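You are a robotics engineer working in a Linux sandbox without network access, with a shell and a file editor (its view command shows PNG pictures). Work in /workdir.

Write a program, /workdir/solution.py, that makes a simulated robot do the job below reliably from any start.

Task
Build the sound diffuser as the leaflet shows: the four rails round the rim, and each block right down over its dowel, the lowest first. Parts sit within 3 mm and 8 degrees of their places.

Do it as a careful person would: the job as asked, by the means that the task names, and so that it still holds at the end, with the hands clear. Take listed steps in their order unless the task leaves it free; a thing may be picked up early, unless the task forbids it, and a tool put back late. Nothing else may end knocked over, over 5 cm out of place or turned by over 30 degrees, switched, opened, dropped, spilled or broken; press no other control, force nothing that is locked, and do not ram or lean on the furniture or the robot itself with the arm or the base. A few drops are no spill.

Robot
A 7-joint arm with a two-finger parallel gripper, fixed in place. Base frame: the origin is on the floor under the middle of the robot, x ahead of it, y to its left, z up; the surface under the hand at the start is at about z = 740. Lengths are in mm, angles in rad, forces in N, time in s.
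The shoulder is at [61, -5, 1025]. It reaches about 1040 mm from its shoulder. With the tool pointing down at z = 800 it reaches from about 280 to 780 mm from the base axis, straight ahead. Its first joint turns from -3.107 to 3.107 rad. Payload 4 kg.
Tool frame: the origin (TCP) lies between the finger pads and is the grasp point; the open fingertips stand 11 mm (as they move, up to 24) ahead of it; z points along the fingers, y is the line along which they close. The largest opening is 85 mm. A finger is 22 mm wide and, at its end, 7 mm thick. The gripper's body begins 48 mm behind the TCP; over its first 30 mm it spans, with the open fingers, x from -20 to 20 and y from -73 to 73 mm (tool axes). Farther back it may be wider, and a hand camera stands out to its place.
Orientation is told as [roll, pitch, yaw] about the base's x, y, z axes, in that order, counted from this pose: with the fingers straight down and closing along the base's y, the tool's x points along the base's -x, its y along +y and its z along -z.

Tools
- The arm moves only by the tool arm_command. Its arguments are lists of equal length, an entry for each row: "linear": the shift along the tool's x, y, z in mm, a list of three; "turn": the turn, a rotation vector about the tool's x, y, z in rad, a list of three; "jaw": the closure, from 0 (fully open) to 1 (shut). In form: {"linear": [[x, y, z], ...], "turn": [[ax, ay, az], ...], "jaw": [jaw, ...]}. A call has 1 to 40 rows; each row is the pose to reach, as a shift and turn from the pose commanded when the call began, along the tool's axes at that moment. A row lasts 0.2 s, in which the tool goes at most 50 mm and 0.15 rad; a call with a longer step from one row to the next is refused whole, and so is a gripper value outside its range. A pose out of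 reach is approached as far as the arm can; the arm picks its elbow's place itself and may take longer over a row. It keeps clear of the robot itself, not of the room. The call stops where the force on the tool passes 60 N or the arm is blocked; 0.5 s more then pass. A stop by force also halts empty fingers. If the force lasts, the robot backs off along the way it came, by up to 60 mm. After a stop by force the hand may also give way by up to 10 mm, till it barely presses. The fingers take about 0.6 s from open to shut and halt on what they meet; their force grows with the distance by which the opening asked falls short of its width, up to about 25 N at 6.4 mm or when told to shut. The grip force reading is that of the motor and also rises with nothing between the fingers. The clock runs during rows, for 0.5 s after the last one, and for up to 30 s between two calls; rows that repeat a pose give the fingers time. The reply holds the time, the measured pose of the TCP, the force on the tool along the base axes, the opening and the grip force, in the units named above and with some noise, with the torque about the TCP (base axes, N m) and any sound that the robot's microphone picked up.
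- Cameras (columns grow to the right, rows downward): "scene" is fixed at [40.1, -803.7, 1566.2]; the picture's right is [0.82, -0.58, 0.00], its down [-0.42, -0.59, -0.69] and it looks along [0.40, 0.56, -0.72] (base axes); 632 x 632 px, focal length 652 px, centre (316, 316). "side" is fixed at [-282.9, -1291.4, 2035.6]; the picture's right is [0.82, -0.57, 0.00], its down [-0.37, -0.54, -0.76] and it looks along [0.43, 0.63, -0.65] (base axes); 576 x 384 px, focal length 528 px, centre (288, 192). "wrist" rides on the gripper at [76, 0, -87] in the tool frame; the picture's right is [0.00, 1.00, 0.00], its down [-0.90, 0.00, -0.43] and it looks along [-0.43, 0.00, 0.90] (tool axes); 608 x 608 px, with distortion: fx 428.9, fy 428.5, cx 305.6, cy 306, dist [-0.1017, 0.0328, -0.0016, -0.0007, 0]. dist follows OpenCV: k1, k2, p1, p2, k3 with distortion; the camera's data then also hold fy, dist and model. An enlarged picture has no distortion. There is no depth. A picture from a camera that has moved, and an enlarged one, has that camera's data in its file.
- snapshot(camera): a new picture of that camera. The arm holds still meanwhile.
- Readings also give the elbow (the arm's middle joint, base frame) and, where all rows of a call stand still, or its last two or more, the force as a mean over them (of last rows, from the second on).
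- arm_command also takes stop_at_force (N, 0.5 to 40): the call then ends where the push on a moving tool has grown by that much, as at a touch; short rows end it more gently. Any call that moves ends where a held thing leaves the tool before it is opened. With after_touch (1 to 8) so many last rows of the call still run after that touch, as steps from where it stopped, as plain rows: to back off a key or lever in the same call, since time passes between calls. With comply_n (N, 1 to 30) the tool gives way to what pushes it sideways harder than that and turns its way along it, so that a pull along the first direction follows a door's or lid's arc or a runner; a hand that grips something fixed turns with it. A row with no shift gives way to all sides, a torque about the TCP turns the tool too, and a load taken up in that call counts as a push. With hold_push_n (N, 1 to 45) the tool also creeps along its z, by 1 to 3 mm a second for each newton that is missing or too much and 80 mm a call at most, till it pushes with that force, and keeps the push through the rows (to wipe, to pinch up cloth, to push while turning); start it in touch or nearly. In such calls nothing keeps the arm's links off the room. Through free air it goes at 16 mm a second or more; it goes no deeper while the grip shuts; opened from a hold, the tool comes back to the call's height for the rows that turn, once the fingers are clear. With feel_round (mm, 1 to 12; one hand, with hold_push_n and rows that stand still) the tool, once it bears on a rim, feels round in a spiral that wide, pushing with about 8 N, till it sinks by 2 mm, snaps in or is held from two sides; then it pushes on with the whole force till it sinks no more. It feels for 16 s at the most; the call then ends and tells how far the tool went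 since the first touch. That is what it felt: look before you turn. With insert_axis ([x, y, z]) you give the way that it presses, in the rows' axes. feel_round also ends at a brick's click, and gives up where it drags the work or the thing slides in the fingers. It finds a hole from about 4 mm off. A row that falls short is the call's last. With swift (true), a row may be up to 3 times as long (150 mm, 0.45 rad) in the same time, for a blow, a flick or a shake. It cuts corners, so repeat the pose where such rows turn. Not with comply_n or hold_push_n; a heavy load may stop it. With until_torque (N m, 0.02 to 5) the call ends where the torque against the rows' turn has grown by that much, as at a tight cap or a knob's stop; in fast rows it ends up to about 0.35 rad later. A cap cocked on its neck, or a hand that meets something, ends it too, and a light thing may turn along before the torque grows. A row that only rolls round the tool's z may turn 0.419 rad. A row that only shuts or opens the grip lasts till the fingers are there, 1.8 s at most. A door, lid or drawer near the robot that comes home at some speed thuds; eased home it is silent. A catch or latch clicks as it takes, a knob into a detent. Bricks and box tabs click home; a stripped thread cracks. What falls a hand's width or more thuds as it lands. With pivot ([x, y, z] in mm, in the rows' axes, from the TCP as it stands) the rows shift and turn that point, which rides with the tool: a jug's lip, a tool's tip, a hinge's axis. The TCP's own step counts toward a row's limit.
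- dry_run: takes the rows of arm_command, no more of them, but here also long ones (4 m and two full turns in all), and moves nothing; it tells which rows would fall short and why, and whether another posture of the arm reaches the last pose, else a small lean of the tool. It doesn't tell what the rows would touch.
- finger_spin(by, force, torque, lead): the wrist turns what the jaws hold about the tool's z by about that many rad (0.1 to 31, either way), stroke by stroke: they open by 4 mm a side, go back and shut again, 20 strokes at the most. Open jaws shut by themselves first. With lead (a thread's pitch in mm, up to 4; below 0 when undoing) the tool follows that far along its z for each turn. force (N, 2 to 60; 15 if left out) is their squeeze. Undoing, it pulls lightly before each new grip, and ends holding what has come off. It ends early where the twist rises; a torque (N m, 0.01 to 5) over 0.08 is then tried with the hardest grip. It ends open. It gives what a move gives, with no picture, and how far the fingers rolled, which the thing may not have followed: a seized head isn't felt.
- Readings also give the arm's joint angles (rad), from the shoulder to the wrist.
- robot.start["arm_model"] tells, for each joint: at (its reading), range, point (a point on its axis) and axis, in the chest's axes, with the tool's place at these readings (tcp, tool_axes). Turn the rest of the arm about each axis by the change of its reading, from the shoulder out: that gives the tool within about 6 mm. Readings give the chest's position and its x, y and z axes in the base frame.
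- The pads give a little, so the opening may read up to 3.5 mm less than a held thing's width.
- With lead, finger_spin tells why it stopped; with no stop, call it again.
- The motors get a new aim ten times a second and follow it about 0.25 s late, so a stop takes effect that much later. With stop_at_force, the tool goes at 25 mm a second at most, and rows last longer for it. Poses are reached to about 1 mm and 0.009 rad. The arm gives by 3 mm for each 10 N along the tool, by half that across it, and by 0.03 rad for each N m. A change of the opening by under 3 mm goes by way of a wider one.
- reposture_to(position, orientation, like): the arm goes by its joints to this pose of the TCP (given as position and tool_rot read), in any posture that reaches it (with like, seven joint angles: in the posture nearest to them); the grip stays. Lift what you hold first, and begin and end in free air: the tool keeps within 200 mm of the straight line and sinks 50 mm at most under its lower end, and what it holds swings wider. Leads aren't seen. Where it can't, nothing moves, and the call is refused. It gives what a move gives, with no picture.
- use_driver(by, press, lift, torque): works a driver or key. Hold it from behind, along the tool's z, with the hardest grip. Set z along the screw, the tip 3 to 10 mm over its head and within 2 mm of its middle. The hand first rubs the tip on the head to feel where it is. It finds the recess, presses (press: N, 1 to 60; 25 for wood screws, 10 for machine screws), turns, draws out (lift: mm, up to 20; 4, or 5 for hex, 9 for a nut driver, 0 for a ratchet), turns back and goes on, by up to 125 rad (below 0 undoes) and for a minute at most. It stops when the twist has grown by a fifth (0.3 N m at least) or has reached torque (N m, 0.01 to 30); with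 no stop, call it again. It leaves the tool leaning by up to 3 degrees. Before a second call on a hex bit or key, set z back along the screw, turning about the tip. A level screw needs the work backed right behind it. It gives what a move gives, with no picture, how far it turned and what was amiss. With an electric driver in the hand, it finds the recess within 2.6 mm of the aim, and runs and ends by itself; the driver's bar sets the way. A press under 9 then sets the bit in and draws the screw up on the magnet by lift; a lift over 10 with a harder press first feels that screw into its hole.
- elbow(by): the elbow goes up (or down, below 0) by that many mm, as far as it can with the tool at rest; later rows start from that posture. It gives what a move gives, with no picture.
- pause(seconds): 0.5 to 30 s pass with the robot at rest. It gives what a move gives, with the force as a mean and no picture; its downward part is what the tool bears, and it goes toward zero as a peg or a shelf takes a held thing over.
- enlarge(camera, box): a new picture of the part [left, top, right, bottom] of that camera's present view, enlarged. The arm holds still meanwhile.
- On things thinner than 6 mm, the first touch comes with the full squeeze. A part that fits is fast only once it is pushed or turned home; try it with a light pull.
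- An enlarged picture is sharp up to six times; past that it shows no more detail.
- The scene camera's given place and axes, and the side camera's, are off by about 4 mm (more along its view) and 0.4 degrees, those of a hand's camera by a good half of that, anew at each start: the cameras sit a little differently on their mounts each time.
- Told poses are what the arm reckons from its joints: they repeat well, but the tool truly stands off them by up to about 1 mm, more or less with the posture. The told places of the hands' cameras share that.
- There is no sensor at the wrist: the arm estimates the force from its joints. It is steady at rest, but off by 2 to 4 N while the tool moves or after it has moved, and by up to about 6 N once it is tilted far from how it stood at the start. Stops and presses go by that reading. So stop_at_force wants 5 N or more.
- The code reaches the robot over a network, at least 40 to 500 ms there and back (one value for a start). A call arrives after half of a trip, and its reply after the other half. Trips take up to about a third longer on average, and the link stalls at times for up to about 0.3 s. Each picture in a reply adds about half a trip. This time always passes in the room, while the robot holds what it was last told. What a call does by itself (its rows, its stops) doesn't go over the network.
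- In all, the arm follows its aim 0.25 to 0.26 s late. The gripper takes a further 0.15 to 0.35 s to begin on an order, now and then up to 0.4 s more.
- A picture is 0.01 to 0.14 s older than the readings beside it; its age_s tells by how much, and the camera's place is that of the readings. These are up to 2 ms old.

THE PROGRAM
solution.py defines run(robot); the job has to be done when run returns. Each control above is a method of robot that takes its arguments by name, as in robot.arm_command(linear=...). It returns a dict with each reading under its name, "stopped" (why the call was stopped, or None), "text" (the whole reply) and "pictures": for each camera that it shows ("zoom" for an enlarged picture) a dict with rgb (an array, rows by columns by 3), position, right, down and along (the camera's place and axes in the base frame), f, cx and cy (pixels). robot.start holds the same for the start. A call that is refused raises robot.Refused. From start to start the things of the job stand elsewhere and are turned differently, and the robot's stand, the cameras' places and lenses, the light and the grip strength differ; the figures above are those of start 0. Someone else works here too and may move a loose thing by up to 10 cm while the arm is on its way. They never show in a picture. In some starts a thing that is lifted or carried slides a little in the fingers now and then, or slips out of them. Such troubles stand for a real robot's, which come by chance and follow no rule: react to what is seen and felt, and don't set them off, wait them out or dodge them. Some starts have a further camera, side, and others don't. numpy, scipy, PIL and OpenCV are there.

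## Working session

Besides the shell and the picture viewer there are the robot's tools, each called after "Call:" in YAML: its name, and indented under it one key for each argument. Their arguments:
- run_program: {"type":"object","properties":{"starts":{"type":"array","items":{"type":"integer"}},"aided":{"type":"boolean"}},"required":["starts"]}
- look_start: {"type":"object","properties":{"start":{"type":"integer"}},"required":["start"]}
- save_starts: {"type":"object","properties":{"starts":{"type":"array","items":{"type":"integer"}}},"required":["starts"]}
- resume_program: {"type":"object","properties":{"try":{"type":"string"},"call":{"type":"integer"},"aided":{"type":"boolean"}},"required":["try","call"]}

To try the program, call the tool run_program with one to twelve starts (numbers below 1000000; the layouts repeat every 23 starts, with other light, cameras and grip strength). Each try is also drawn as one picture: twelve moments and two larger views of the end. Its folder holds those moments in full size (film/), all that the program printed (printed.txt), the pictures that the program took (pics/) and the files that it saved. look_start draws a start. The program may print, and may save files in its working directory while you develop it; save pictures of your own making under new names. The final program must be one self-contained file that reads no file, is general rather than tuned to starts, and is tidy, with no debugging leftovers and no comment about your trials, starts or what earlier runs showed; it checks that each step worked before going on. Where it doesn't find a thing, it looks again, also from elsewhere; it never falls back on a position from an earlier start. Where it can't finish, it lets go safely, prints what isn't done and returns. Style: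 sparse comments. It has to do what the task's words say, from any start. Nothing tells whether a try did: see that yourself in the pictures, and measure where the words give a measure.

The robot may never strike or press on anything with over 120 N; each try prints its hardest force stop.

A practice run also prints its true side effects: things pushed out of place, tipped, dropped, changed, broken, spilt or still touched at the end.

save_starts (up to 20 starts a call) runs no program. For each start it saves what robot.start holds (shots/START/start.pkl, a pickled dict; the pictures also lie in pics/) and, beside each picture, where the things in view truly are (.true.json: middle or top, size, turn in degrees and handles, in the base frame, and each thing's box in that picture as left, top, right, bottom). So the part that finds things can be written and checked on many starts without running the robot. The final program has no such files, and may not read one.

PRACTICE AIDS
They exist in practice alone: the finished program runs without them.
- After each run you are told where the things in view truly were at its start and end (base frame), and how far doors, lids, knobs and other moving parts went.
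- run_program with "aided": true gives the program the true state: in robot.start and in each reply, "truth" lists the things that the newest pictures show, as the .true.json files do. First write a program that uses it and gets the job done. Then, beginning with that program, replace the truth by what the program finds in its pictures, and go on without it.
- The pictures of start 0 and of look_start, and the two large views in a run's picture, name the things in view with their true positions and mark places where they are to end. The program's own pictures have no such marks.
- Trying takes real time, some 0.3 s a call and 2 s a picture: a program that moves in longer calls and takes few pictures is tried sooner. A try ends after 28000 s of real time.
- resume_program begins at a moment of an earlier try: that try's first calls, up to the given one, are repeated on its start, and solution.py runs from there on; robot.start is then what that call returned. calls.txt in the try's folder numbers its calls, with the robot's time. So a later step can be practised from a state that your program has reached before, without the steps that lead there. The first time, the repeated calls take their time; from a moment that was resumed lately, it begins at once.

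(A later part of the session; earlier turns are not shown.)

```bash
cd /workdir; cat dev/p1_geom.py dev/p3_arm.py
```

```text
"""Builds the sound diffuser: four rails, then the white, orange, teal and brown blocks.

Things are boxes whose edges are fitted to the wrist camera's pictures. Lengths are in mm.
"""
import itertools

import cv2
import numpy as np
from scipy import ndimage
from scipy.spatial.transform import Rotation

# ---------------------------------------------------------------- the kit and its leaflet

TABLE = 740.0
SIZES = {
    "rail": (194.0, 20.0, 22.0),
    "white": (34.0, 34.0, 25.0),
    "orange": (34.0, 34.0, 50.0),
    "teal": (34.0, 34.0, 75.0),
    "brown": (34.0, 34.0, 100.0),
    "board": (216.0, 216.0, 20.0),
}
ROUNDING = 0.8  # of all edges
STEPS = ("rail", "white", "orange", "teal", "brown")
PITCH = 35.0
# One place of each kind on the board; quarter turns of the board give the other three.
PLACES = {
    "rail": (-10.0, 98.0),
    "white": (PITCH, 0.0),
    "orange": (PITCH, PITCH),
    "teal": (2 * PITCH, 2 * PITCH),
    "brown": (2 * PITCH, 0.0),
}
RAIL_HOLES = (-60.0, 60.0)
DOWEL_RINGS = ((4.0, 0.0), (4.0, 9.5), (2.7, 11.0))  # radius and height
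DOWEL_HEIGHT = DOWEL_RINGS[-1][1]
LEAFLET_SIZE = (420.0, 297.0)
LEAFLET_LEAN = np.radians(30)

# ---------------------------------------------------------------- the robot

SHOULDER = np.array([60.0, 0.0, 1025.0])
UPPER_ARM, FOREARM, WRIST_BACK = 421.0, 314.5, 309.5
OPENING = 85.0
CAMERA_PLACE, CAMERA_PITCH = (75.7, 0.0, -87.0), 0.4448
DOWN = np.diag([-1.0, 1.0, -1.0])
UP = np.array([0.0, 0.0, 1.0])

# ---------------------------------------------------------------- geometry


def turn(vector):
    return Rotation.from_rotvec(vector).as_matrix()


def turn_of(matrix):
    return Rotation.from_matrix(matrix).as_rotvec()


def about_z(angle):
    return turn([0.0, 0.0, angle])


def wrap(angle, period=2 * np.pi):
    return (angle + period / 2) % period - period / 2


def norm(vector):
    return np.linalg.norm(vector, axis=-1)


def unit(vector):
    return vector / np.maximum(norm(vector), 1e-9)[..., None]


def ramp(x, low, high):
    return np.clip((x - low) / (high - low), 0, 1)


def bearing(point):
    return np.arctan2(point[1] - SHOULDER[1], point[0] - SHOULDER[0])


def radius(point):
    return norm(np.asarray(point)[..., :2] - SHOULDER[:2])


def polar(r, angle, z):
    return np.array([SHOULDER[0] + r * np.cos(angle), SHOULDER[1] + r * np.sin(angle), z])


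class Pose:
    def __init__(self, p=(0.0, 0.0, 0.0), R=np.eye(3)):
        self.p = np.array(p, float)
        self.R = np.array(R, float)

    def __matmul__(self, other):
        return Pose(self.out(other.p), self.R @ other.R)

    def out(self, points):
        return np.asarray(points) @ self.R.T + self.p

    def into(self, points):
        return (np.asarray(points) - self.p) @ self.R

    def inverse(self):
        return Pose(-self.p @ self.R, self.R.T)

    def shifted(self, by):
        return Pose(self.p + by, self.R)

    def changed(self, by):
        """Shifted by three numbers and turned about its own origin by three more."""
        return Pose(self.p + by[:3], turn(by[3:]) @ self.R)

    def toward(self, other, share):
        return Pose(self.p + share * (other.p - self.p), turn(share * turn_of(other.R @ self.R.T)) @ self.R)

    @property
    def yaw(self):
        return np.arctan2(self.R[1, 0], self.R[0, 0])


CAMERA = Pose(CAMERA_PLACE, turn([0.0, -CAMERA_PITCH, 0.0]) @ about_z(np.pi / 2))


class Box:
    """A thing of the kit, or with no kind a mere obstacle. A part's z points away from its hole."""

    SIGNS = np.array(list(itertools.product((-1.0, 1.0), repeat=3)))

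    def __init__(self, pose, size=None, kind=None):
        self.pose = pose
        self.kind = kind
        self.half = np.array(SIZES[kind] if size is None else size, float) / 2
        self.quality = 0.0

    def at(self, pose):
        return Box(pose, 2 * self.half, self.kind)

    def moved(self, motion):
        return self.at(motion @ self.pose)

    def corners(self):
        return self.pose.out(self.SIGNS * self.half)

    @property
    def p(self):
        return self.pose.p

    @property
    def top(self):
        return self.p[2] + np.abs(self.pose.R[2]) @ self.half

    @property
    def bottom(self):
        return self.p[2] - np.abs(self.pose.R[2]) @ self.half

    @property
    def upright(self):
        return self.pose.R[2, 2] > 0.98


def spanning(x, y, z):
    limits = np.sort([x, y, z], axis=1)
    return Box(Pose(limits.mean(1)), limits[:, 1] - limits[:, 0])


def corners_of(boxes):
    return np.vstack([box.corners() for box in boxes])


class Area:
    """The convex outline round some points, seen from above, with a margin."""

    DIRECTIONS = np.array([about_z(angle)[:, 0] for angle in np.radians(np.arange(0, 360, 2))])

    def __init__(self, points, margin=12.0):
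        self.limits = (points @ self.DIRECTIONS.T).max(0) + margin

    def beyond(self, points):
        """How far the points reach out of the area in each direction."""
        return np.maximum((np.atleast_2d(points) @ self.DIRECTIONS.T).max(0) - self.limits, 0.0)

    def overhang(self, points):
        return self.beyond(points).max()

    def drawn_in(self, pose, points):
        """The pose, shifted until the points that ride with it are inside."""
        for _ in range(4):
            beyond = self.beyond(pose.out(points))
            pose = pose.shifted(-beyond.max() * self.DIRECTIONS[beyond.argmax()])
        return pose


def stack(boxes):
    return (np.array([b.pose.p for b in boxes]), np.array([b.pose.R for b in boxes]),
            np.array([b.half for b in boxes]))


def gaps(first, second):
    """The gap between each box of one list and each of the other, by separating axes."""
    (pa, Ra, ha), (pb, Rb, hb) = stack(first), stack(second)
    shape = (len(first), len(second), 3, 3)
    A = np.broadcast_to(Ra.transpose(0, 2, 1)[:, None], shape)
    B = np.broadcast_to(Rb.transpose(0, 2, 1)[None], shape)
    mixed = np.cross(A[:, :, :, None], B[:, :, None]).reshape(shape[:2] + (9, 3))
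    axes = np.concatenate([A, B, np.where(norm(mixed)[..., None] > 1e-3, unit(mixed), UP)], axis=2)
    apart = np.abs(np.einsum("abkx,abx->abk", axes, pb[None] - pa[:, None]))
    reach = (np.abs(axes @ Ra[:, None]) * ha[:, None, None]).sum(-1)
    reach += (np.abs(axes @ Rb[None]) * hb[None, :, None]).sum(-1)
    return (apart - reach).max(-1)


def clearance(first, second):
    return float(gaps(first, second).min()) if first and second else np.inf


def hidden(points, eye, boxes, grow=0.0):
    """Which of the points lie behind one of the boxes, seen from the eye."""
    if not boxes or not len(points):
        return np.zeros(len(points), bool)
    p, R, half = stack(boxes)
    start = np.einsum("bx,bxk->bk", eye - p, R)[:, None]
    rays = (points - eye) @ R
    rays[np.abs(rays) < 1e-9] = 1e-9
    a, b = (-(half + grow)[:, None] - start) / rays, ((half + grow)[:, None] - start) / rays
    enter, leave = np.minimum(a, b).max(-1), np.maximum(a, b).min(-1)
    return ((enter < leave) & (leave > 0) & (enter < 1 - (2 * grow + 1.5) / norm(points - eye))).any(0)


def fingertip(width):
    """How far the fingertips stand ahead of the TCP at this opening."""
    return np.sqrt(57.5 ** 2 - (width / 2 - 5.5) ** 2) - 33.0


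def finger_boxes(width):
    tip, pad = fingertip(width), width / 2
    boxes = []
    for s in (-1, 1):
        boxes.append(spanning((-11, 11), (s * pad, s * (pad + 8)), (tip - 38, tip)))
        boxes.append(spanning((-14, 14), (s * (pad + 6), s * (pad + 15)), (tip - 45, tip - 8)))
        for a, b, thick, wide in (((pad + 7.7, tip - 44.5), (13.2, -77.5), 13, 39),
                                  ((pad + 25.7, tip - 51), (62 - 0.12 * (OPENING - width), -86), 14, 26),
                                  ((pad + 7.7, tip - 44.5), (pad + 25.7, tip - 51), 13, 26)):
            a, b = np.array([0, s * a[0], a[1]]), np.array([0, s * b[0], b[1]])
            along = unit(b - a)
            axes = np.c_[[1, 0, 0], np.cross(along, [1, 0, 0]), along]
            boxes.append(Box(Pose((a + b) / 2, axes), (wide, thick, norm(b - a) + thick)))
    return boxes + [spanning((-20, 20), (-38, 38), (-100, -48))]


def hand_boxes(width):
    """The hand with its cameras and the wrist, in the tool frame."""
    return finger_boxes(width) + [
        spanning((-58, 40), (-42, 42), (-160, -76)),
        spanning((38, 104), (-18, 18), (-125, -74)),
        spanning((30, 80), (-48, 48), (-200, -125)),
        spanning((-48, 48), (-48, 48), (-350, -150)),
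    ]


def placed(boxes, pose):
    return [box.moved(pose) for box in boxes]


def hand_axes(yaw, tilt=0.0):
    """Fingers down, the camera behind them along yaw; a tilt points the fingers away from the camera."""
    return about_z(yaw) @ turn([0.0, -tilt, 0.0]) @ DOWN


def hand_yaw(pose):
    return np.arctan2(-pose.R[0, 1], pose.R[1, 1])


def place_on(board, kind, quarter):
    """Where a part belongs."""
    height = board.half[2] + SIZES[kind][2] / 2
    return Box(board.pose @ Pose(R=about_z(quarter * np.pi / 2)) @ Pose((*PLACES[kind], height)), kind=kind)


def holes(part):
    return part.pose.out([(x, 0.0, -part.half[2]) for x in (RAIL_HOLES if part.kind == "rail" else (0.0,))])


def dowel_feet(board, kind, quarter):
    return holes(place_on(board, kind, quarter))


def leaflet_box(x, y, yaw):
    """The sheet, standing with the middle of its foot at x, y and leaning back along yaw."""
    width, height = LEAFLET_SIZE
    foot = Pose((x, y, TABLE + 2), about_z(yaw) @ turn([0.0, LEAFLET_LEAN, 0.0]))
    return Box(foot @ Pose((1.0, 0.0, height / 2)), (2.0, width, height))


# ---------------------------------------------------------------- the arm

MOST_BIAS = np.array([1.0, 1.0, 1.0, 0.004, 0.004, 0.004])


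class Trouble(Exception):
    """A step did not work."""


def wrist_roll(pose, stretch=724.0):
    """The last joint's angle with the elbow up; nan where the pose is out of reach."""
    fingers = pose.R[:, 2]
    span = pose.p - WRIST_BACK * fingers - SHOULDER
    distance, along = norm(span), unit(span)
    if not 290 < distance < stretch or np.hypot(*span[:2]) < 200:
        return np.nan
    ahead = (distance ** 2 + FOREARM ** 2 - UPPER_ARM ** 2) / (2 * distance * FOREARM)
    forearm = ahead * along - np.sqrt(1 - ahead ** 2) * unit(UP - along[2] * along)
    hinge = unit(np.cross(fingers, forearm))
    if not 0.3 < np.arccos(forearm @ fingers) < 1.95 or hinge @ unit(np.cross(span, UP)) < 0:
        return np.nan
    return np.arctan2(hinge @ pose.R[:, 0], hinge @ pose.R[:, 1]) * -1


def reachable(pose, stretch=724.0):
    return abs(wrist_roll(pose, stretch)) < 2.8


def to_ring(pose):
    """A pose of the hand as radius, bearing and height, with its yaw and lean counted from the bearing."""
    fingers, angle = pose.R[:, 2], bearing(pose.p)
    lean = unit(np.cross(fingers, UP)) * np.arccos(np.clip(-fingers[2], -1, 1))
    yaw = hand_yaw(Pose(R=turn(-lean) @ pose.R))
    return np.array([radius(pose.p), angle, pose.p[2], (yaw - angle) % (2 * np.pi), *(lean @ about_z(angle))[:2]])


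def from_ring(x):
    return Pose(polar(*x[:3]), about_z(x[1]) @ turn([x[4], x[5], 0.0]) @ hand_axes(x[3]))


def over(pose, z):
    return Pose((*pose.p[:2], z), pose.R)


def raised(pose, body, floor):
    """The pose, lifted until no part of the body is under the floor."""
    return pose.shifted(UP * max(0.0, floor - pose.out(corners_of(body))[:, 2].min()))


def route(start, goal, body, aloft, obstacles):
    """A way round the obstacles, nearer to the robot and higher up where need be; aloft keeps a pose in free air."""
    start, goal = aloft(start), aloft(goal)
    room = min(20.0, *(clearance(placed(body, pose), obstacles) - 1 for pose in (start, goal)))
    detours = ((2000, 0), (650, 0), (560, 0), (480, 0), (400, 0), (480, 100), (400, 180))
    for lean, (inner, higher) in itertools.product((1.0, 0.3), detours):
        a, b = to_ring(start), to_ring(goal)
        keys = [a] + [np.r_[min(x[0], inner), x[1], x[2] + higher, x[3], lean * x[4:]] for x in (a, b)] + [b]
        path = [start]
        for x, y in zip(keys, keys[1:]):
            change = y - x
            count = int(np.ceil(max(norm(change[:3] * (1, max(x[0], y[0]), 1)) / 38,
                                    np.hypot(change[1] + change[3], norm(change[4:])) / 0.12)))
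            path += [aloft(from_ring(x + change * k / count)) for k in range(1, count + 1)]
        rolls = np.array([wrist_roll(pose, 731.0) for pose in path[1:]])
        if (np.abs(rolls) < 3.0).all() and (np.abs(np.diff(rolls)) < 1.0).all() and \
                all(clearance(placed(body, pose), obstacles) > room for pose in path):
            return path + [goal]
    raise Trouble("no free way")


class Arm:
    """Rows count from the commanded pose, which is never told; aim is its estimate from the readings."""

    def __init__(self, robot):
        self.robot = robot
        self.jaw = 0.0
        self.bias = np.zeros(6)  # from the readings to the pose that goes with the wrist camera's told place
        self.read(robot.start)
        self.forget()

    def read(self, reply):
        told = Pose(reply["position"], Rotation.from_euler("xyz", reply["tool_rot"]).as_matrix() @ DOWN)
        self.pose = told.changed(self.bias)
        self.width = reply["gripper_width"]
        self.joints = np.array(reply["joint angles"])
        self.force = np.array(reply["ft_force"])
        self.stopped = reply["stopped"]

    def align(self, tool):
        change = 0.1 * np.clip(np.r_[tool.p - self.pose.p, turn_of(tool.R @ self.pose.R.T)], -MOST_BIAS, MOST_BIAS)
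        self.bias += change
        self.pose, self.aim = self.pose.changed(change), self.aim.changed(change)

    def forget(self):
        self.aim = self.pose
        self.doubt = np.ones(2)  # of the aim's place and turn, in variances of a reading

    def send(self, rows, options):
        local = [self.aim.inverse() @ row for row in rows]
        reply = self.robot.arm_command(linear=[row.p.tolist() for row in local],
                                       turn=[turn_of(row.R).tolist() for row in local],
                                       jaw=[self.jaw] * len(rows), **options)
        self.read(reply)
        goal = rows[-1]
        miss, twist = self.pose.p - goal.p, turn_of(self.pose.R @ goal.R.T)
        trace("  move", reply["t"], len(rows), goal.p, "miss", miss, twist * 1000, "F", self.force, self.width, reply["finger_force"], self.joints.round(1), options, (self.stopped or "")[:70])  # dev
        if self.stopped or norm(miss) > 5 or norm(twist) > 0.03:
            self.forget()
            return False
        self.doubt += (0.1 + (norm(local[-1].p) / 200) ** 2, 0.03)
        gain = self.doubt / (self.doubt + 1)
        self.aim = Pose(goal.p + gain[0] * miss, turn(gain[1] * twist) @ goal.R)
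        self.doubt = gain
        return True

    def follow(self, path, step=42.0, guard=None, **options):
        """Goes through the poses, a step to a row; False if it was stopped or fell short."""
        if guard:
            options["stop_at_force"] = guard
        rows, last = [], self.aim
        for pose in path:
            count = int(max(norm(pose.p - last.p) / step, norm(turn_of(pose.R @ last.R.T)) / 0.13)) + 1
            rows += [last.toward(pose, k / count) for k in range(1, count + 1)]
            last = pose
        while rows:
            count = 1
            while count < min(40, len(rows)) and norm(turn_of(rows[count].R @ self.aim.R.T)) < 2.9:
                count += 1
            if not self.send(rows[:count], options):
                return False
            rows = rows[count:]
        return True

    def rise(self, by, step=12.0):
        return self.follow([self.aim.shifted(by * UP)], step)

    def open_to(self, width):
        self.jaw = float(np.clip(1 - width / OPENING, 0, 1))
        self.follow([self.aim] * 3)

    def straighten(self):
        """Brings the elbow back up where it has swung aside."""
        if abs(self.joints[2]) > 0.45:
            self.read(self.robot.elbow(by=150))
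            self.forget()
            trace("  elbow", self.joints)  # dev

    def home(self):
        """The elbow-up posture, above and near the robot."""
        place = polar(400, bearing(self.pose.p), 1100)
        self.follow([over(self.aim, max(self.aim.p[2], 1000)), Pose(place, self.aim.R)])
        roll = float(np.clip(self.joints[6], -2.5, 2.5))
        axes = hand_axes(bearing(place) + np.pi + roll)
        self.read(self.robot.reposture_to(
            position=place.tolist(), orientation=Rotation.from_matrix(axes @ DOWN).as_euler("xyz").tolist(),
            like=[float(bearing(place)), 0.15, 0.0, 1.55, 0.0, 1.45, roll]))
        self.forget()
        trace("  home", self.joints)  # dev
```

```bash
cd /workdir; cat dev/p4_bench.py dev/p5_plan.py
```

```text
# ---------------------------------------------------------------- keeping track of things

HELD_FAST = (1.5, 0.3, 0.5, 0.005, 0.003, 0.005)
HELD_LOOSELY = (5.0, 0.5, 5.0, 0.008, 0.12, 0.008)
ON_TABLE = (5.0, 5.0, 0.6, 0.002, 0.002, 0.04)
SEATED = (0.7, 0.7, 0.0, 0.0, 0.0, 0.04)
ALL_ROUND, IN_BETWEEN = (0.7, 2.2, 4.1, 5.6), (0.45, 1.5, 3.1, 4.8)  # yaws of the hand


def kit_bearing(robot):
    """Where the kit lies as seen from the robot, by its teal blocks in the scene camera's picture."""
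    view = View(robot.start["pictures"]["scene"])
    teal = cv2.erode(np.uint8(view.red < -0.4), np.ones((2, 2)))
    pixels = np.argwhere(teal)[:, ::-1]
    spots = view.on_level(pixels, TABLE + 40) if len(pixels) else np.zeros((0, 3))
    spots = spots[radius(spots) < 1000]
    if len(spots) < 20:
        return bearing(robot.start["position"])
    return float(np.percentile(bearing(spots.T), (10, 90)).mean())


class Bench:
    """What stands where, as far as the pictures have shown."""

    def __init__(self, robot):
        self.robot = robot
        self.arm = Arm(robot)
        self.mount = Pose()
        self.grey = None
        self.board = self.leaflet = None
        self.held = None  # in the tool frame
        self.loose = []
        self.seated = {}  # by kind and quarter
        self.ground = None  # the part of the table where things stood
        self.airspace = None  # where no wall can be

    def assembly(self):
        return [self.board] + list(self.seated.values()) if self.board else []

    def sheets(self):
        return [self.leaflet] if self.leaflet else []

    def things(self, but=None):
        return [box for box in self.assembly() + self.sheets() + self.loose if box is not but]

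    def in_hand(self, view):
        return [self.held.moved(view.tool)] if self.held else []

    def open_places(self, kinds=STEPS):
        return [(kind, quarter) for kind in kinds for quarter in range(4) if (kind, quarter) not in self.seated]

    def bare_dowels(self):
        return np.vstack([np.zeros((0, 3))] + [dowel_feet(self.board, *key) for key in self.open_places()])

    def skyline(self):
        """The height at which the hand and its load pass over every part."""
        if not self.leaflet:
            return TABLE + LEAFLET_SIZE[1]
        return max([TABLE + SIZES["brown"][2]] + [box.top for box in self.things(but=self.leaflet)]) + 14

    def body(self):
        return hand_boxes(self.arm.width) + ([self.held] if self.held else [])

    def aloft(self, pose):
        """The nearest pose that is over the skyline and inside the airspace."""
        body = self.body()
        pose = raised(pose, body, self.skyline())
        return self.airspace.drawn_in(pose, corners_of(body)) if self.airspace else pose

    def travel(self, goal):
        """Lifts the hand over everything and takes it as near to the goal as free air goes."""
        arm, body = self.arm, self.body()
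        start = raised(arm.aim, body, self.skyline())
        if start.p[2] > arm.aim.p[2] + 2 and not arm.follow([start], 20.0):
            raise Trouble("the hand was stopped as it rose")
        if self.airspace and self.airspace.overhang(start.out(corners_of(body))) > 5:
            arm.follow([self.aloft(arm.aim)], 20.0)
        arm.straighten()
        if not arm.follow(route(arm.aim, goal, body, self.aloft, self.sheets())):
            raise Trouble("the hand was stopped on its way")

    def look(self):
        picture = self.robot.snapshot(camera="wrist")["pictures"]["wrist"]
        known = self.things() + ([self.held.moved(self.arm.pose)] if self.held else [])
        view = View(picture, self.mount, self.arm.width, known, self.grey)
        self.grey = view.grey
        self.arm.align(view.tool)
        keep(self, picture)  # dev
        return view

    def look_at(self, target, distance, yaws, slant=0.2):
        """Views of a spot, one for each yaw of the hand from which it can be seen."""
        sight = CAMERA.p + distance * np.array([-np.sin(slant), 0.0, np.cos(slant)])
        views = []
        for yaw in sorted(yaws, reverse=bool(to_ring(self.arm.pose)[3] > np.pi)):
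            for lean in (0.0, 0.15, 0.3, -0.15, 0.45, 0.6):
                axes = from_ring([0.0, bearing(target), 0.0, yaw, 0.0, -lean]).R
                pose = self.aloft(Pose(target - axes @ sight, axes))
                if reachable(pose) and radius(pose.p) < 740 and clearance(placed(self.body(), pose), self.sheets()) > 35:
                    self.travel(pose)
                    views.append(self.look())
                    break
        return views

    def sweep(self, middle, offsets, r, distance):
        """Views along an arc about the robot, begun at its nearer end."""
        angles = middle + np.array(offsets)
        if abs(angles[-1] - bearing(self.arm.pose.p)) < abs(angles[0] - bearing(self.arm.pose.p)):
            angles = angles[::-1]
        yaw = 0.5 if to_ring(self.arm.pose)[3] < np.pi else 2 * np.pi - 0.5
        return [view for angle in angles for view in self.look_at(polar(r, angle, TABLE), distance, [yaw])]

    def overview(self, middle):
        return (self.sweep(middle, (-0.9, -0.45, 0.0, 0.45, 0.85), 470, 460)
                + self.sweep(middle, (-0.65, -0.25, 0.15, 0.5), 790, 500))

    def set_mount(self, views, board):
        showing = [view for view in views if view.sees(all_dowels(board)).sum() > 5]
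        self.mount, board, agreement = calibrate(showing, board, self.loose, self.mount)
        for view in views:
            view.pose = view.told @ self.mount
        trace("mount", self.mount.p, turn_of(self.mount.R) * 1000, "board", board.p, board.pose.yaw, agreement, len(showing))  # dev
        return board if agreement > 0.5 else None

    def survey(self):
        """Finds the board, the leaflet and the parts, and how the wrist camera truly sits."""
        self.arm.home()
        middle = kit_bearing(self.robot)
        for shift in (0.0, 0.2, -0.9, 0.9):
            views = self.overview(middle + shift)
            board = find_board(views)
            self.board = board and self.set_mount(views, board)
            if self.board:
                break
        else:
            raise Trouble("the board is not to be seen")
        scene = View(self.robot.snapshot(camera="scene")["pictures"]["scene"])
        behind = self.board.p + about_z(bearing(self.board.p)) @ (250, 0, 50)
        self.leaflet = find_leaflet([scene] + [view for view in views if view.sees(behind[None])[0]], self.board)
        trace("leaflet", self.leaflet.p, self.leaflet.quality)  # dev
        self.take_stock(views)
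        for attempt in range(3):
            yaws = (0.5, 1.5, 2.6, 3.7, 4.8, 5.78)[::1 if to_ring(self.arm.pose)[3] < np.pi else -1]
            close = [view for k, yaw in enumerate(yaws)
                     for view in self.look_at(self.board.p, (250, 330)[k % 2], [yaw])]
            board = find_board(close)
            board = board and self.set_mount(close, board)
            if board:
                self.board = board
                break
        else:
            raise Trouble("the board can't be measured")
        for view in views:
            view.pose = view.told @ self.mount
        self.take_stock(views + close)
        self.mark_out()
        if self.missing():
            self.search(self.board.p)
            self.mark_out()

    def mark_out(self):
        self.ground = Area(corners_of(self.things(but=self.leaflet)))
        stand = [polar(250, angle, TABLE) for angle in np.arange(12) * np.pi / 6]
        self.airspace = Area(np.vstack([corners_of(self.things()), stand]))

    def far_off(self, spot):
        return self.ground.overhang(spot) if self.ground else 0.0

    def credible(self, part):
        """The farther off a part is seen, the more clearly it has to be seen."""
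        return part.quality > 0.55 + self.far_off(part.p) / 500

    def compare(self, views, rests=(False,)):
        """Refines the loose parts by the views; returns those that have gone and those that have come."""
        gone, carried = [], [box for view in views for box in self.in_hand(view)]
        for part in self.loose:
            others = self.things(but=part) + carried
            showing = [view for view in views if visible(view, part, others) > 0.45]
            if showing:
                found = part.moved(fit(showing, [part], FLAT, (4.0, 2.0, 1.0), others)[0])
                seen, part.quality = rate(showing, found, others)
                if part.quality > 0.5:
                    part.pose = oriented(showing, found, others)
                elif part.quality < 0.3 and seen > 0.6:
                    gone.append(part)
        known = [box for box in self.things() if box not in gone] + carried
        new = [box for kind in STEPS for view in views for lying in rests if not (lying and kind == "rail")
               for box in guesses(view, kind, known, lying)]
        come = [part for part in pick_out(views, new, known) if self.credible(part)]
        for part in come:
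            part.pose = oriented(views, part, known + [box for box in come if box is not part])
        if gone or come:  # dev
            trace("stock: gone", [(b.kind, b.p.round(), round(b.quality, 2)) for b in gone], "come", [(b.kind, b.p.round(), round(b.quality, 2), b.pose.R[2].round(1)) for b in come])  # dev
        return gone, come

    def take_stock(self, views, fallen=False):
        """Brings the list of loose parts up to date, and tells whether it changed."""
        gone, come = self.compare(views, (False, True) if fallen else (False,))
        self.loose = [part for part in self.loose if part not in gone] + come
        for kind in self.missing() if fallen else ():
            part = find_fallen(views, kind, self.things())
            if part and self.credible(part):
                part.pose = oriented(views, part, self.things())
                self.loose.append(part)
                come.append(part)
                trace("fallen found", kind, part.p, part.pose.R[2])  # dev
        return bool(gone or come)

    def missing(self):
        parts = self.loose + list(self.seated.values()) + ([self.held] if self.held else [])
        return [kind for kind in STEPS if sum(part.kind == kind for part in parts) < 4]

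    def suspects(self, views, near):
        """Spots that show the colour of a missing part, the nearest first."""
        spots = [view.on_level([pixels.mean(0)], TABLE + 25)[0] for kind in self.missing() for view in views
                 for pixels, _ in patches(view, kind, look_alikes(kind, self.things()))]
        distinct = []
        for spot in sorted(spots, key=lambda spot: norm(spot - near)):
            if self.far_off(spot) < 200 and all(norm(spot - other) > 120 for other in distinct):
                distinct.append(spot)
        return distinct

    def search(self, spot):
        """Looks round a spot, and over the whole table if a part stays missing; tells whether anything changed."""
        def look_round(point, distance, yaws):
            return self.take_stock(self.look_at(np.r_[point[:2], TABLE + 15], distance, yaws, 0.4), True)

        changed = look_round(spot, 340, ALL_ROUND)
        if self.missing():
            views = self.overview(bearing(self.board.p))
            for suspect in self.suspects(views, spot)[:3]:
                changed |= bool(self.missing()) and look_round(suspect, 280, IN_BETWEEN)
            changed |= bool(self.missing()) and self.take_stock(views, True)
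        return changed

    def holding(self):
        return bool(self.held) and abs(self.arm.width - grip_width(self.held) + 1) < 3.5

    def sight_held(self, view):
        """Measures how the part sits in the fingers, taking it to have slid only where that fits clearly better."""
        def settle(shift, sigma, reaches):
            box = self.held.moved(view.tool @ nudge(shift))
            box = box.moved(fit([view], [box], sigma, reaches, self.things(), frame=view.tool)[0])
            box.quality = Edges(view, [box], (), self.things(), 1.0).sharpness() * likeness(view, box, self.things())
            return box

        if not self.holding():
            raise Trouble("the part has slipped out of the fingers")
        best = settle(np.zeros(6), HELD_FAST, (1.5, 0.8))
        needed = best.quality + 0.15
        for x, z, pitch in itertools.product((0, -7, 7), (0, 7, 15, -7), (0, 0.2, -0.2)):
            if best.quality > 0.78:
                break
            box = settle([x, 0, z, 0, pitch, 0], HELD_LOOSELY, (4.0, 2.5, 1.2, 0.8))
            if box.quality > max(needed, best.quality):
                best = box
        held = best.moved(view.tool.inverse())
        trace("held", held.kind, round(needed - 0.15, 2), round(best.quality, 2), "shift", held.p - self.held.p, turn_of(held.pose.R @ self.held.pose.R.T) * 1000)  # dev
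        if best.quality > 0.3:
            self.held = held
        return best.quality > 0.3

    def sight_board(self, view, near):
        """Measures the board and all that is seated on it, most closely about a spot; False if it isn't there."""
        screens = self.loose + self.in_hand(view)
        trust = [1.0] + [0.2] * len(self.seated)
        best = 0.0, Pose()
        # Edges repeat all over the board, so each search is a narrow one, from a start of its own.
        for x, y in sorted(itertools.product(range(-6, 7, 2), repeat=2), key=lambda shift: np.hypot(*shift))[:29]:
            start = Pose((x, y, 0.0))
            motion = fit([view], placed(self.assembly(), start), ON_TABLE, (1.6, 1.0, 0.8), screens,
                         start.out(self.bare_dowels()), Pose(near), trust)[0] @ start
            edges = Edges(view, placed(self.assembly(), motion), motion.out(self.bare_dowels()), screens, 1.5)
            agreeing = edges.agreeing()
            shaded = (edges.type == BRIGHT_RIM) & (edges.points[:, 2] < self.board.top + 3)  # the dowels' feet
            agreement = agreeing.sum() / ((agreeing | ~shaded).sum() + 5)
            if agreement > best[0]:
                best = agreement, motion
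            if agreement > 0.85:
                break
        agreement, motion = best
        trace("board", round(agreement, 2), (x, y), "shift", motion.out(near) - near, turn_of(motion.R) * 1000)  # dev
        found = agreement > 0.62 + 0.12 * ramp(norm(motion.out(near) - near), 1.5, 3.0)
        if found:
            self.move_assembly(motion)
        return found

    def move_assembly(self, motion):
        for box in self.assembly():
            box.pose = motion @ box.pose

    def sitting(self, view, key):
        """The part in a place as a view shows it, how much of it shows, and how surely it sits right down there."""
        place = place_on(self.board, *key)
        others = self.things(but=self.seated.get(key)) + self.in_hand(view)
        part = place.moved(fit([view], [place], SEATED, (2.5, 1.2, 0.8), others)[0])
        sureness = Edges(view, [part], (), others, 1.0).sharpness() * ramp(likeness(view, part, others), 0.25, 0.5)
        close = norm(part.p - place.p) < 1.6 and abs(wrap(part.pose.yaw - place.pose.yaw)) < 0.12
        return part, visible(view, part, others), sureness * close

    def review(self):
        """Looks at the board from all sides, finds it again if it was moved, and settles which places are filled."""
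        views = self.look_at(self.board.p + 30 * UP, 310, ALL_ROUND, 0.2 if self.held else 0.35)
        if sum(self.sight_board(view, self.board.p) for view in views) < 0.6 * len(views):
            board = None if self.seated else find_board(views)
            motion = board.pose @ self.board.pose.inverse() if board else find_moved(views, self.assembly())
            self.move_assembly(motion)
            if sum(self.sight_board(view, self.board.p) for view in views) < 0.6 * len(views):
                self.move_assembly(motion.inverse())
        covered = bool(self.missing())  # a lost part may lie on top of seated ones
        keys = list(self.seated) + self.open_places(self.missing())
        findings = [[self.sitting(view, key)[1:] for key in keys] for view in views if self.sight_board(view, self.board.p)]
        if not findings:
            raise Trouble("the board is not to be found")
        for key, (seen, sureness) in zip(keys, np.reshape(findings, (len(findings), -1, 2)).transpose(1, 2, 0)):
            sureness = seen @ sureness / max(seen.sum(), 1e-9)
            trace("review", key, round(seen.sum(), 1), round(sureness, 2))  # dev
            if seen.sum() > 0.8 and sureness < 0.35 and not covered:
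                self.seated.pop(key, None)
            elif seen.sum() > 0.8 and sureness > 0.6:
                self.seated.setdefault(key, place_on(self.board, *key))


# ---------------------------------------------------------------- planning

ROOM, TIGHT_ROOM = 2.5, 0.4  # the least gap between the hand and anything else: as a rule, and if nothing else will do
PAD = 9.0  # from a fingertip to where it bears
HOOK = 5.0  # the opening for pulling with the fingertips
PITCHES = (0.0, -0.12, 0.12, -0.25, 0.25, -0.38, -0.5, -0.62, -0.75, -0.88)
STEEP = (0.55, -0.55, 0.67, -0.67, 0.79, -0.79, 0.9, -0.9, 1.02, -1.02)


class Grasp:
    def __init__(self, part, pose, width, cost):
        self.part = part
        self.held = part.moved(pose.inverse())
        self.width, self.cost = width, cost
        self.opening, self.room = width + 14, ROOM

    @property
    def pose(self):
        return self.part.pose @ self.held.pose.inverse()

    @property
    def above(self):
        """The pose from which the pads slide down along the part."""
        pose = self.pose
        back = UP - pose.R[2, 1] * pose.R[:, 1]
        rise = raised(pose, finger_boxes(self.opening), self.part.top + 12).p[2] - pose.p[2]
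        return pose.shifted(back * rise / back[2])


def grip_width(held):
    return 2 * held.half[np.abs(held.pose.R[1]).argmax()]


def lowest(boxes):
    return min(box.bottom for box in boxes)


def crowding(room):
    return 0.5 * max(0.0, 9 - room)


def in_sight(held, width):
    """Whether the wrist camera sees enough of a part in the hand: a rail's end, or a block's side."""
    if held.kind != "rail":
        return np.abs(held.pose.into(CAMERA.p)[:2]).max() > held.half[0] + 14
    ends = held.pose.out(held.half * [(1, 0, 1), (-1, 0, 1)])
    local = CAMERA.into(ends)
    return ((np.abs(local[:, 1]) < 0.62 * local[:, 2]) & ~hidden(ends, CAMERA.p, finger_boxes(width))).any()


def turns_left(kind, up):
    """How many quarter turns between the pads bring the hole down; up is told in the part's own axes."""
    if abs(up[2]) > 0.7:
        return 0 if up[2] > 0 else 2
    return 2 if kind == "rail" and abs(up[1]) > 0.7 else 1


def sides(part):
    """The frames in which the pads can straddle a part (x forward, y across, z up), each with its half sizes."""
    R = part.pose.R
    for upward, across, sign in itertools.product(range(3), range(3), (-1, 1)):
        if abs(R[2, upward]) > 0.55 and across != upward and part.half[across] < OPENING / 2 - 4:
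            top = R[:, upward] * np.sign(R[2, upward])
            axes = np.c_[np.cross(sign * R[:, across], top), sign * R[:, across], top]
            yield Pose(part.p, axes), np.abs(axes.T @ R) @ part.half


def deepest(height, pitch):
    """How far under a part's top the pads may bear while the fingertips stay clear of the table."""
    return height - 6 - PAD * np.cos(pitch) - 11 * abs(np.sin(pitch))


def pinch(part, frame, half, pitch, shift, sink, cost):
    axes, width = hand_axes(0.0, pitch), 2 * half[1]
    pose = Pose((shift, 0.0, half[2] - sink) - (fingertip(width) - PAD) * axes[:, 2], axes)
    return Grasp(part, frame @ pose, width, cost)


def pinches(part, pitches=PITCHES):
    """Ways to take a part between the pads and keep it the same way up."""
    for frame, half in sides(part):
        shifts = (-80, -55, -25, 0, 25, 55, 80) if half[0] > 60 else (0,)
        for pitch, shift, sink in itertools.product(pitches, shifts, (14, 10, 7, 4.5, 2)):
            if sink <= deepest(2 * half[2], pitch):
                cost = (8 if pitch > 0 else 5) * abs(pitch) + (14 - sink) / 8 + 3 * (half[1] > 20)
                cost += abs(shift + 25) / 60 + abs(shift) / 50 if half[0] > 60 else 0
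                yield pinch(part, frame, half, pitch, shift, sink, cost)


def tight_pinches(part):
    """The same, also by the very ends and with the bare fingertips."""
    for frame, half in sides(part):
        shifts = np.linspace(-1, 1, 9 if half[0] > 30 else 5) * (half[0] - 5)
        for pitch, shift, sink in itertools.product((0.0, -0.25, 0.25, -0.5, 0.5, -0.75), shifts, (10, 4.5, 1, -2)):
            if sink <= deepest(2 * half[2], pitch):
                yield pinch(part, frame, half, pitch, shift, sink, 3 * abs(pitch) - sink / 3 + abs(shift) / half[0])


def turning_pinches(part):
    """Ways to take a part from aslant so that, set down with the opposite slant, it is a turn nearer to upright."""
    turns = turns_left(part.kind, part.pose.R[2])
    for (frame, half), pitch in itertools.product(sides(part), STEEP):
        new_top = -np.sign(pitch) * frame.R[:, 0]
        if turns_left(part.kind, new_top @ part.pose.R) >= turns:
            continue
        for depth in (60, 35, 14) if max(half) > 40 else (14,):
            sink, inset = (min(depth if size > 40 else 14, deepest(2 * size, slant))
                           for size, slant in ((half[2], pitch), (half[0], np.pi / 2 - abs(pitch))))
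            grasp = pinch(part, frame, half, pitch, np.sign(pitch) * (inset - half[0]), sink,
                          4 * abs(abs(pitch) - np.pi / 4) + 20 / depth)
            corners = grasp.pose.out(corners_of(hand_boxes(grasp.width)))
            if ((corners - part.p) @ new_top).min() + half[0] > 5:
                yield grasp


def hand_room(pose, width, opening, obstacles):
    return clearance(placed(hand_boxes(opening) + finger_boxes(width), pose), obstacles)


def workable(pose, body, floor):
    """Whether the arm reaches the pose, and the one above it from which it travels."""
    return reachable(pose) and reachable(raised(pose, body, floor), 729.0)


def spins(box):
    """The poses in which a part fills the same place."""
    count = 2 if box.kind == "rail" else 4
    return [box.pose @ Pose(R=about_z(2 * np.pi * k / count)) for k in range(count)]


def way_in(place, seated):
    """Offsets by which a part passes its neighbours' tops and comes down on its dowel: sideways, and height."""
    near = [box for box in seated if clearance([place], [box]) < 4]
    levels = np.array([2 * box.half[2] for box in near])
    steps = np.arange(-2.4, 2.5, 0.3)
    offsets = np.array([(x, y, 0.0) for x in steps for y in steps]) @ place.pose.R.T
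    way, height = [], np.inf
    if near:
        gap = gaps([place.at(place.pose.shifted(offset)) for offset in offsets], near)
        for level in np.unique(levels)[::-1]:
            meeting = gap[:, levels == level].min(1)
            beside = gap[:, levels > level].min(1, initial=1.0)
            score = np.minimum(meeting, 2.4) + 2 * np.minimum(beside - 0.1, 0) - 0.15 * norm(offsets)
            offset = offsets[score.argmax()]
            way += [offset + UP * min(height, level + 3), offset + UP * (level - 1.5)]
            height = level - 1.5
    way += [UP * (DOWEL_HEIGHT + 4), UP * -2.5]
    return [way[0] + 4 * UP] + way


def resting(held):
    """The attitudes in which a part can be set down from the hand, the most nearly upright first."""
    across = np.abs(held.pose.R[1]).argmax()
    side = np.eye(3)[across] * np.sign(held.pose.R[1, across])
    hand = held.pose.into(corners_of(hand_boxes(grip_width(held))))
    ups = [up for up in np.vstack([np.eye(3), -np.eye(3)])
           if not up[across] and (held.pose.R @ up)[2] < -0.3 and (hand @ up).min() + np.abs(up) @ held.half > 1]
    return [np.array([np.cross(side, up), side, up]) for up in sorted(ups, key=lambda up: turns_left(held.kind, up))]


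def hook(rail, spot, floor):
    """The hand, leaning outward as little as will do, with its fingertips just behind a spot on a rail."""
    outward = unit(np.cross(rail.pose.R[:, 0], UP))
    outward *= np.sign(outward @ (spot - SHOULDER))
    hand = hand_boxes(HOOK)
    for tilt in np.arange(0.2, 1.0, 0.025):
        axes = hand_axes(bearing(spot) + np.pi, -tilt)
        pose = Pose(np.r_[spot[:2], TABLE + 6] - axes @ (-11, 0, fingertip(HOOK)) + 15 * outward, axes)
        while reachable(pose) and clearance(placed(hand, pose), [rail]) < 4:
            pose = pose.shifted(outward)
        if workable(pose, hand, floor):
            return pose
    return None


def pull_way(rail, end, floor):
    """Swings one end of a rail toward the robot: the hand's poses, each with the rail's."""
    spot, pivot = (rail.pose.out((end * along, 0.0, 0.0)) for along in (70, -80))
    sense = np.sign(np.cross(spot - pivot, SHOULDER - spot)[2])
    for angle in np.arange(0, 1.3, 0.08):
        motion = Pose(pivot, about_z(sense * angle)) @ Pose(-pivot)
        swung = rail.moved(motion)
        pose = hook(swung, motion.out(spot), floor)
        if not pose or abs(np.cos(swung.pose.yaw - bearing(pose.p))) > 0.96:
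            return
        yield pose, swung
```

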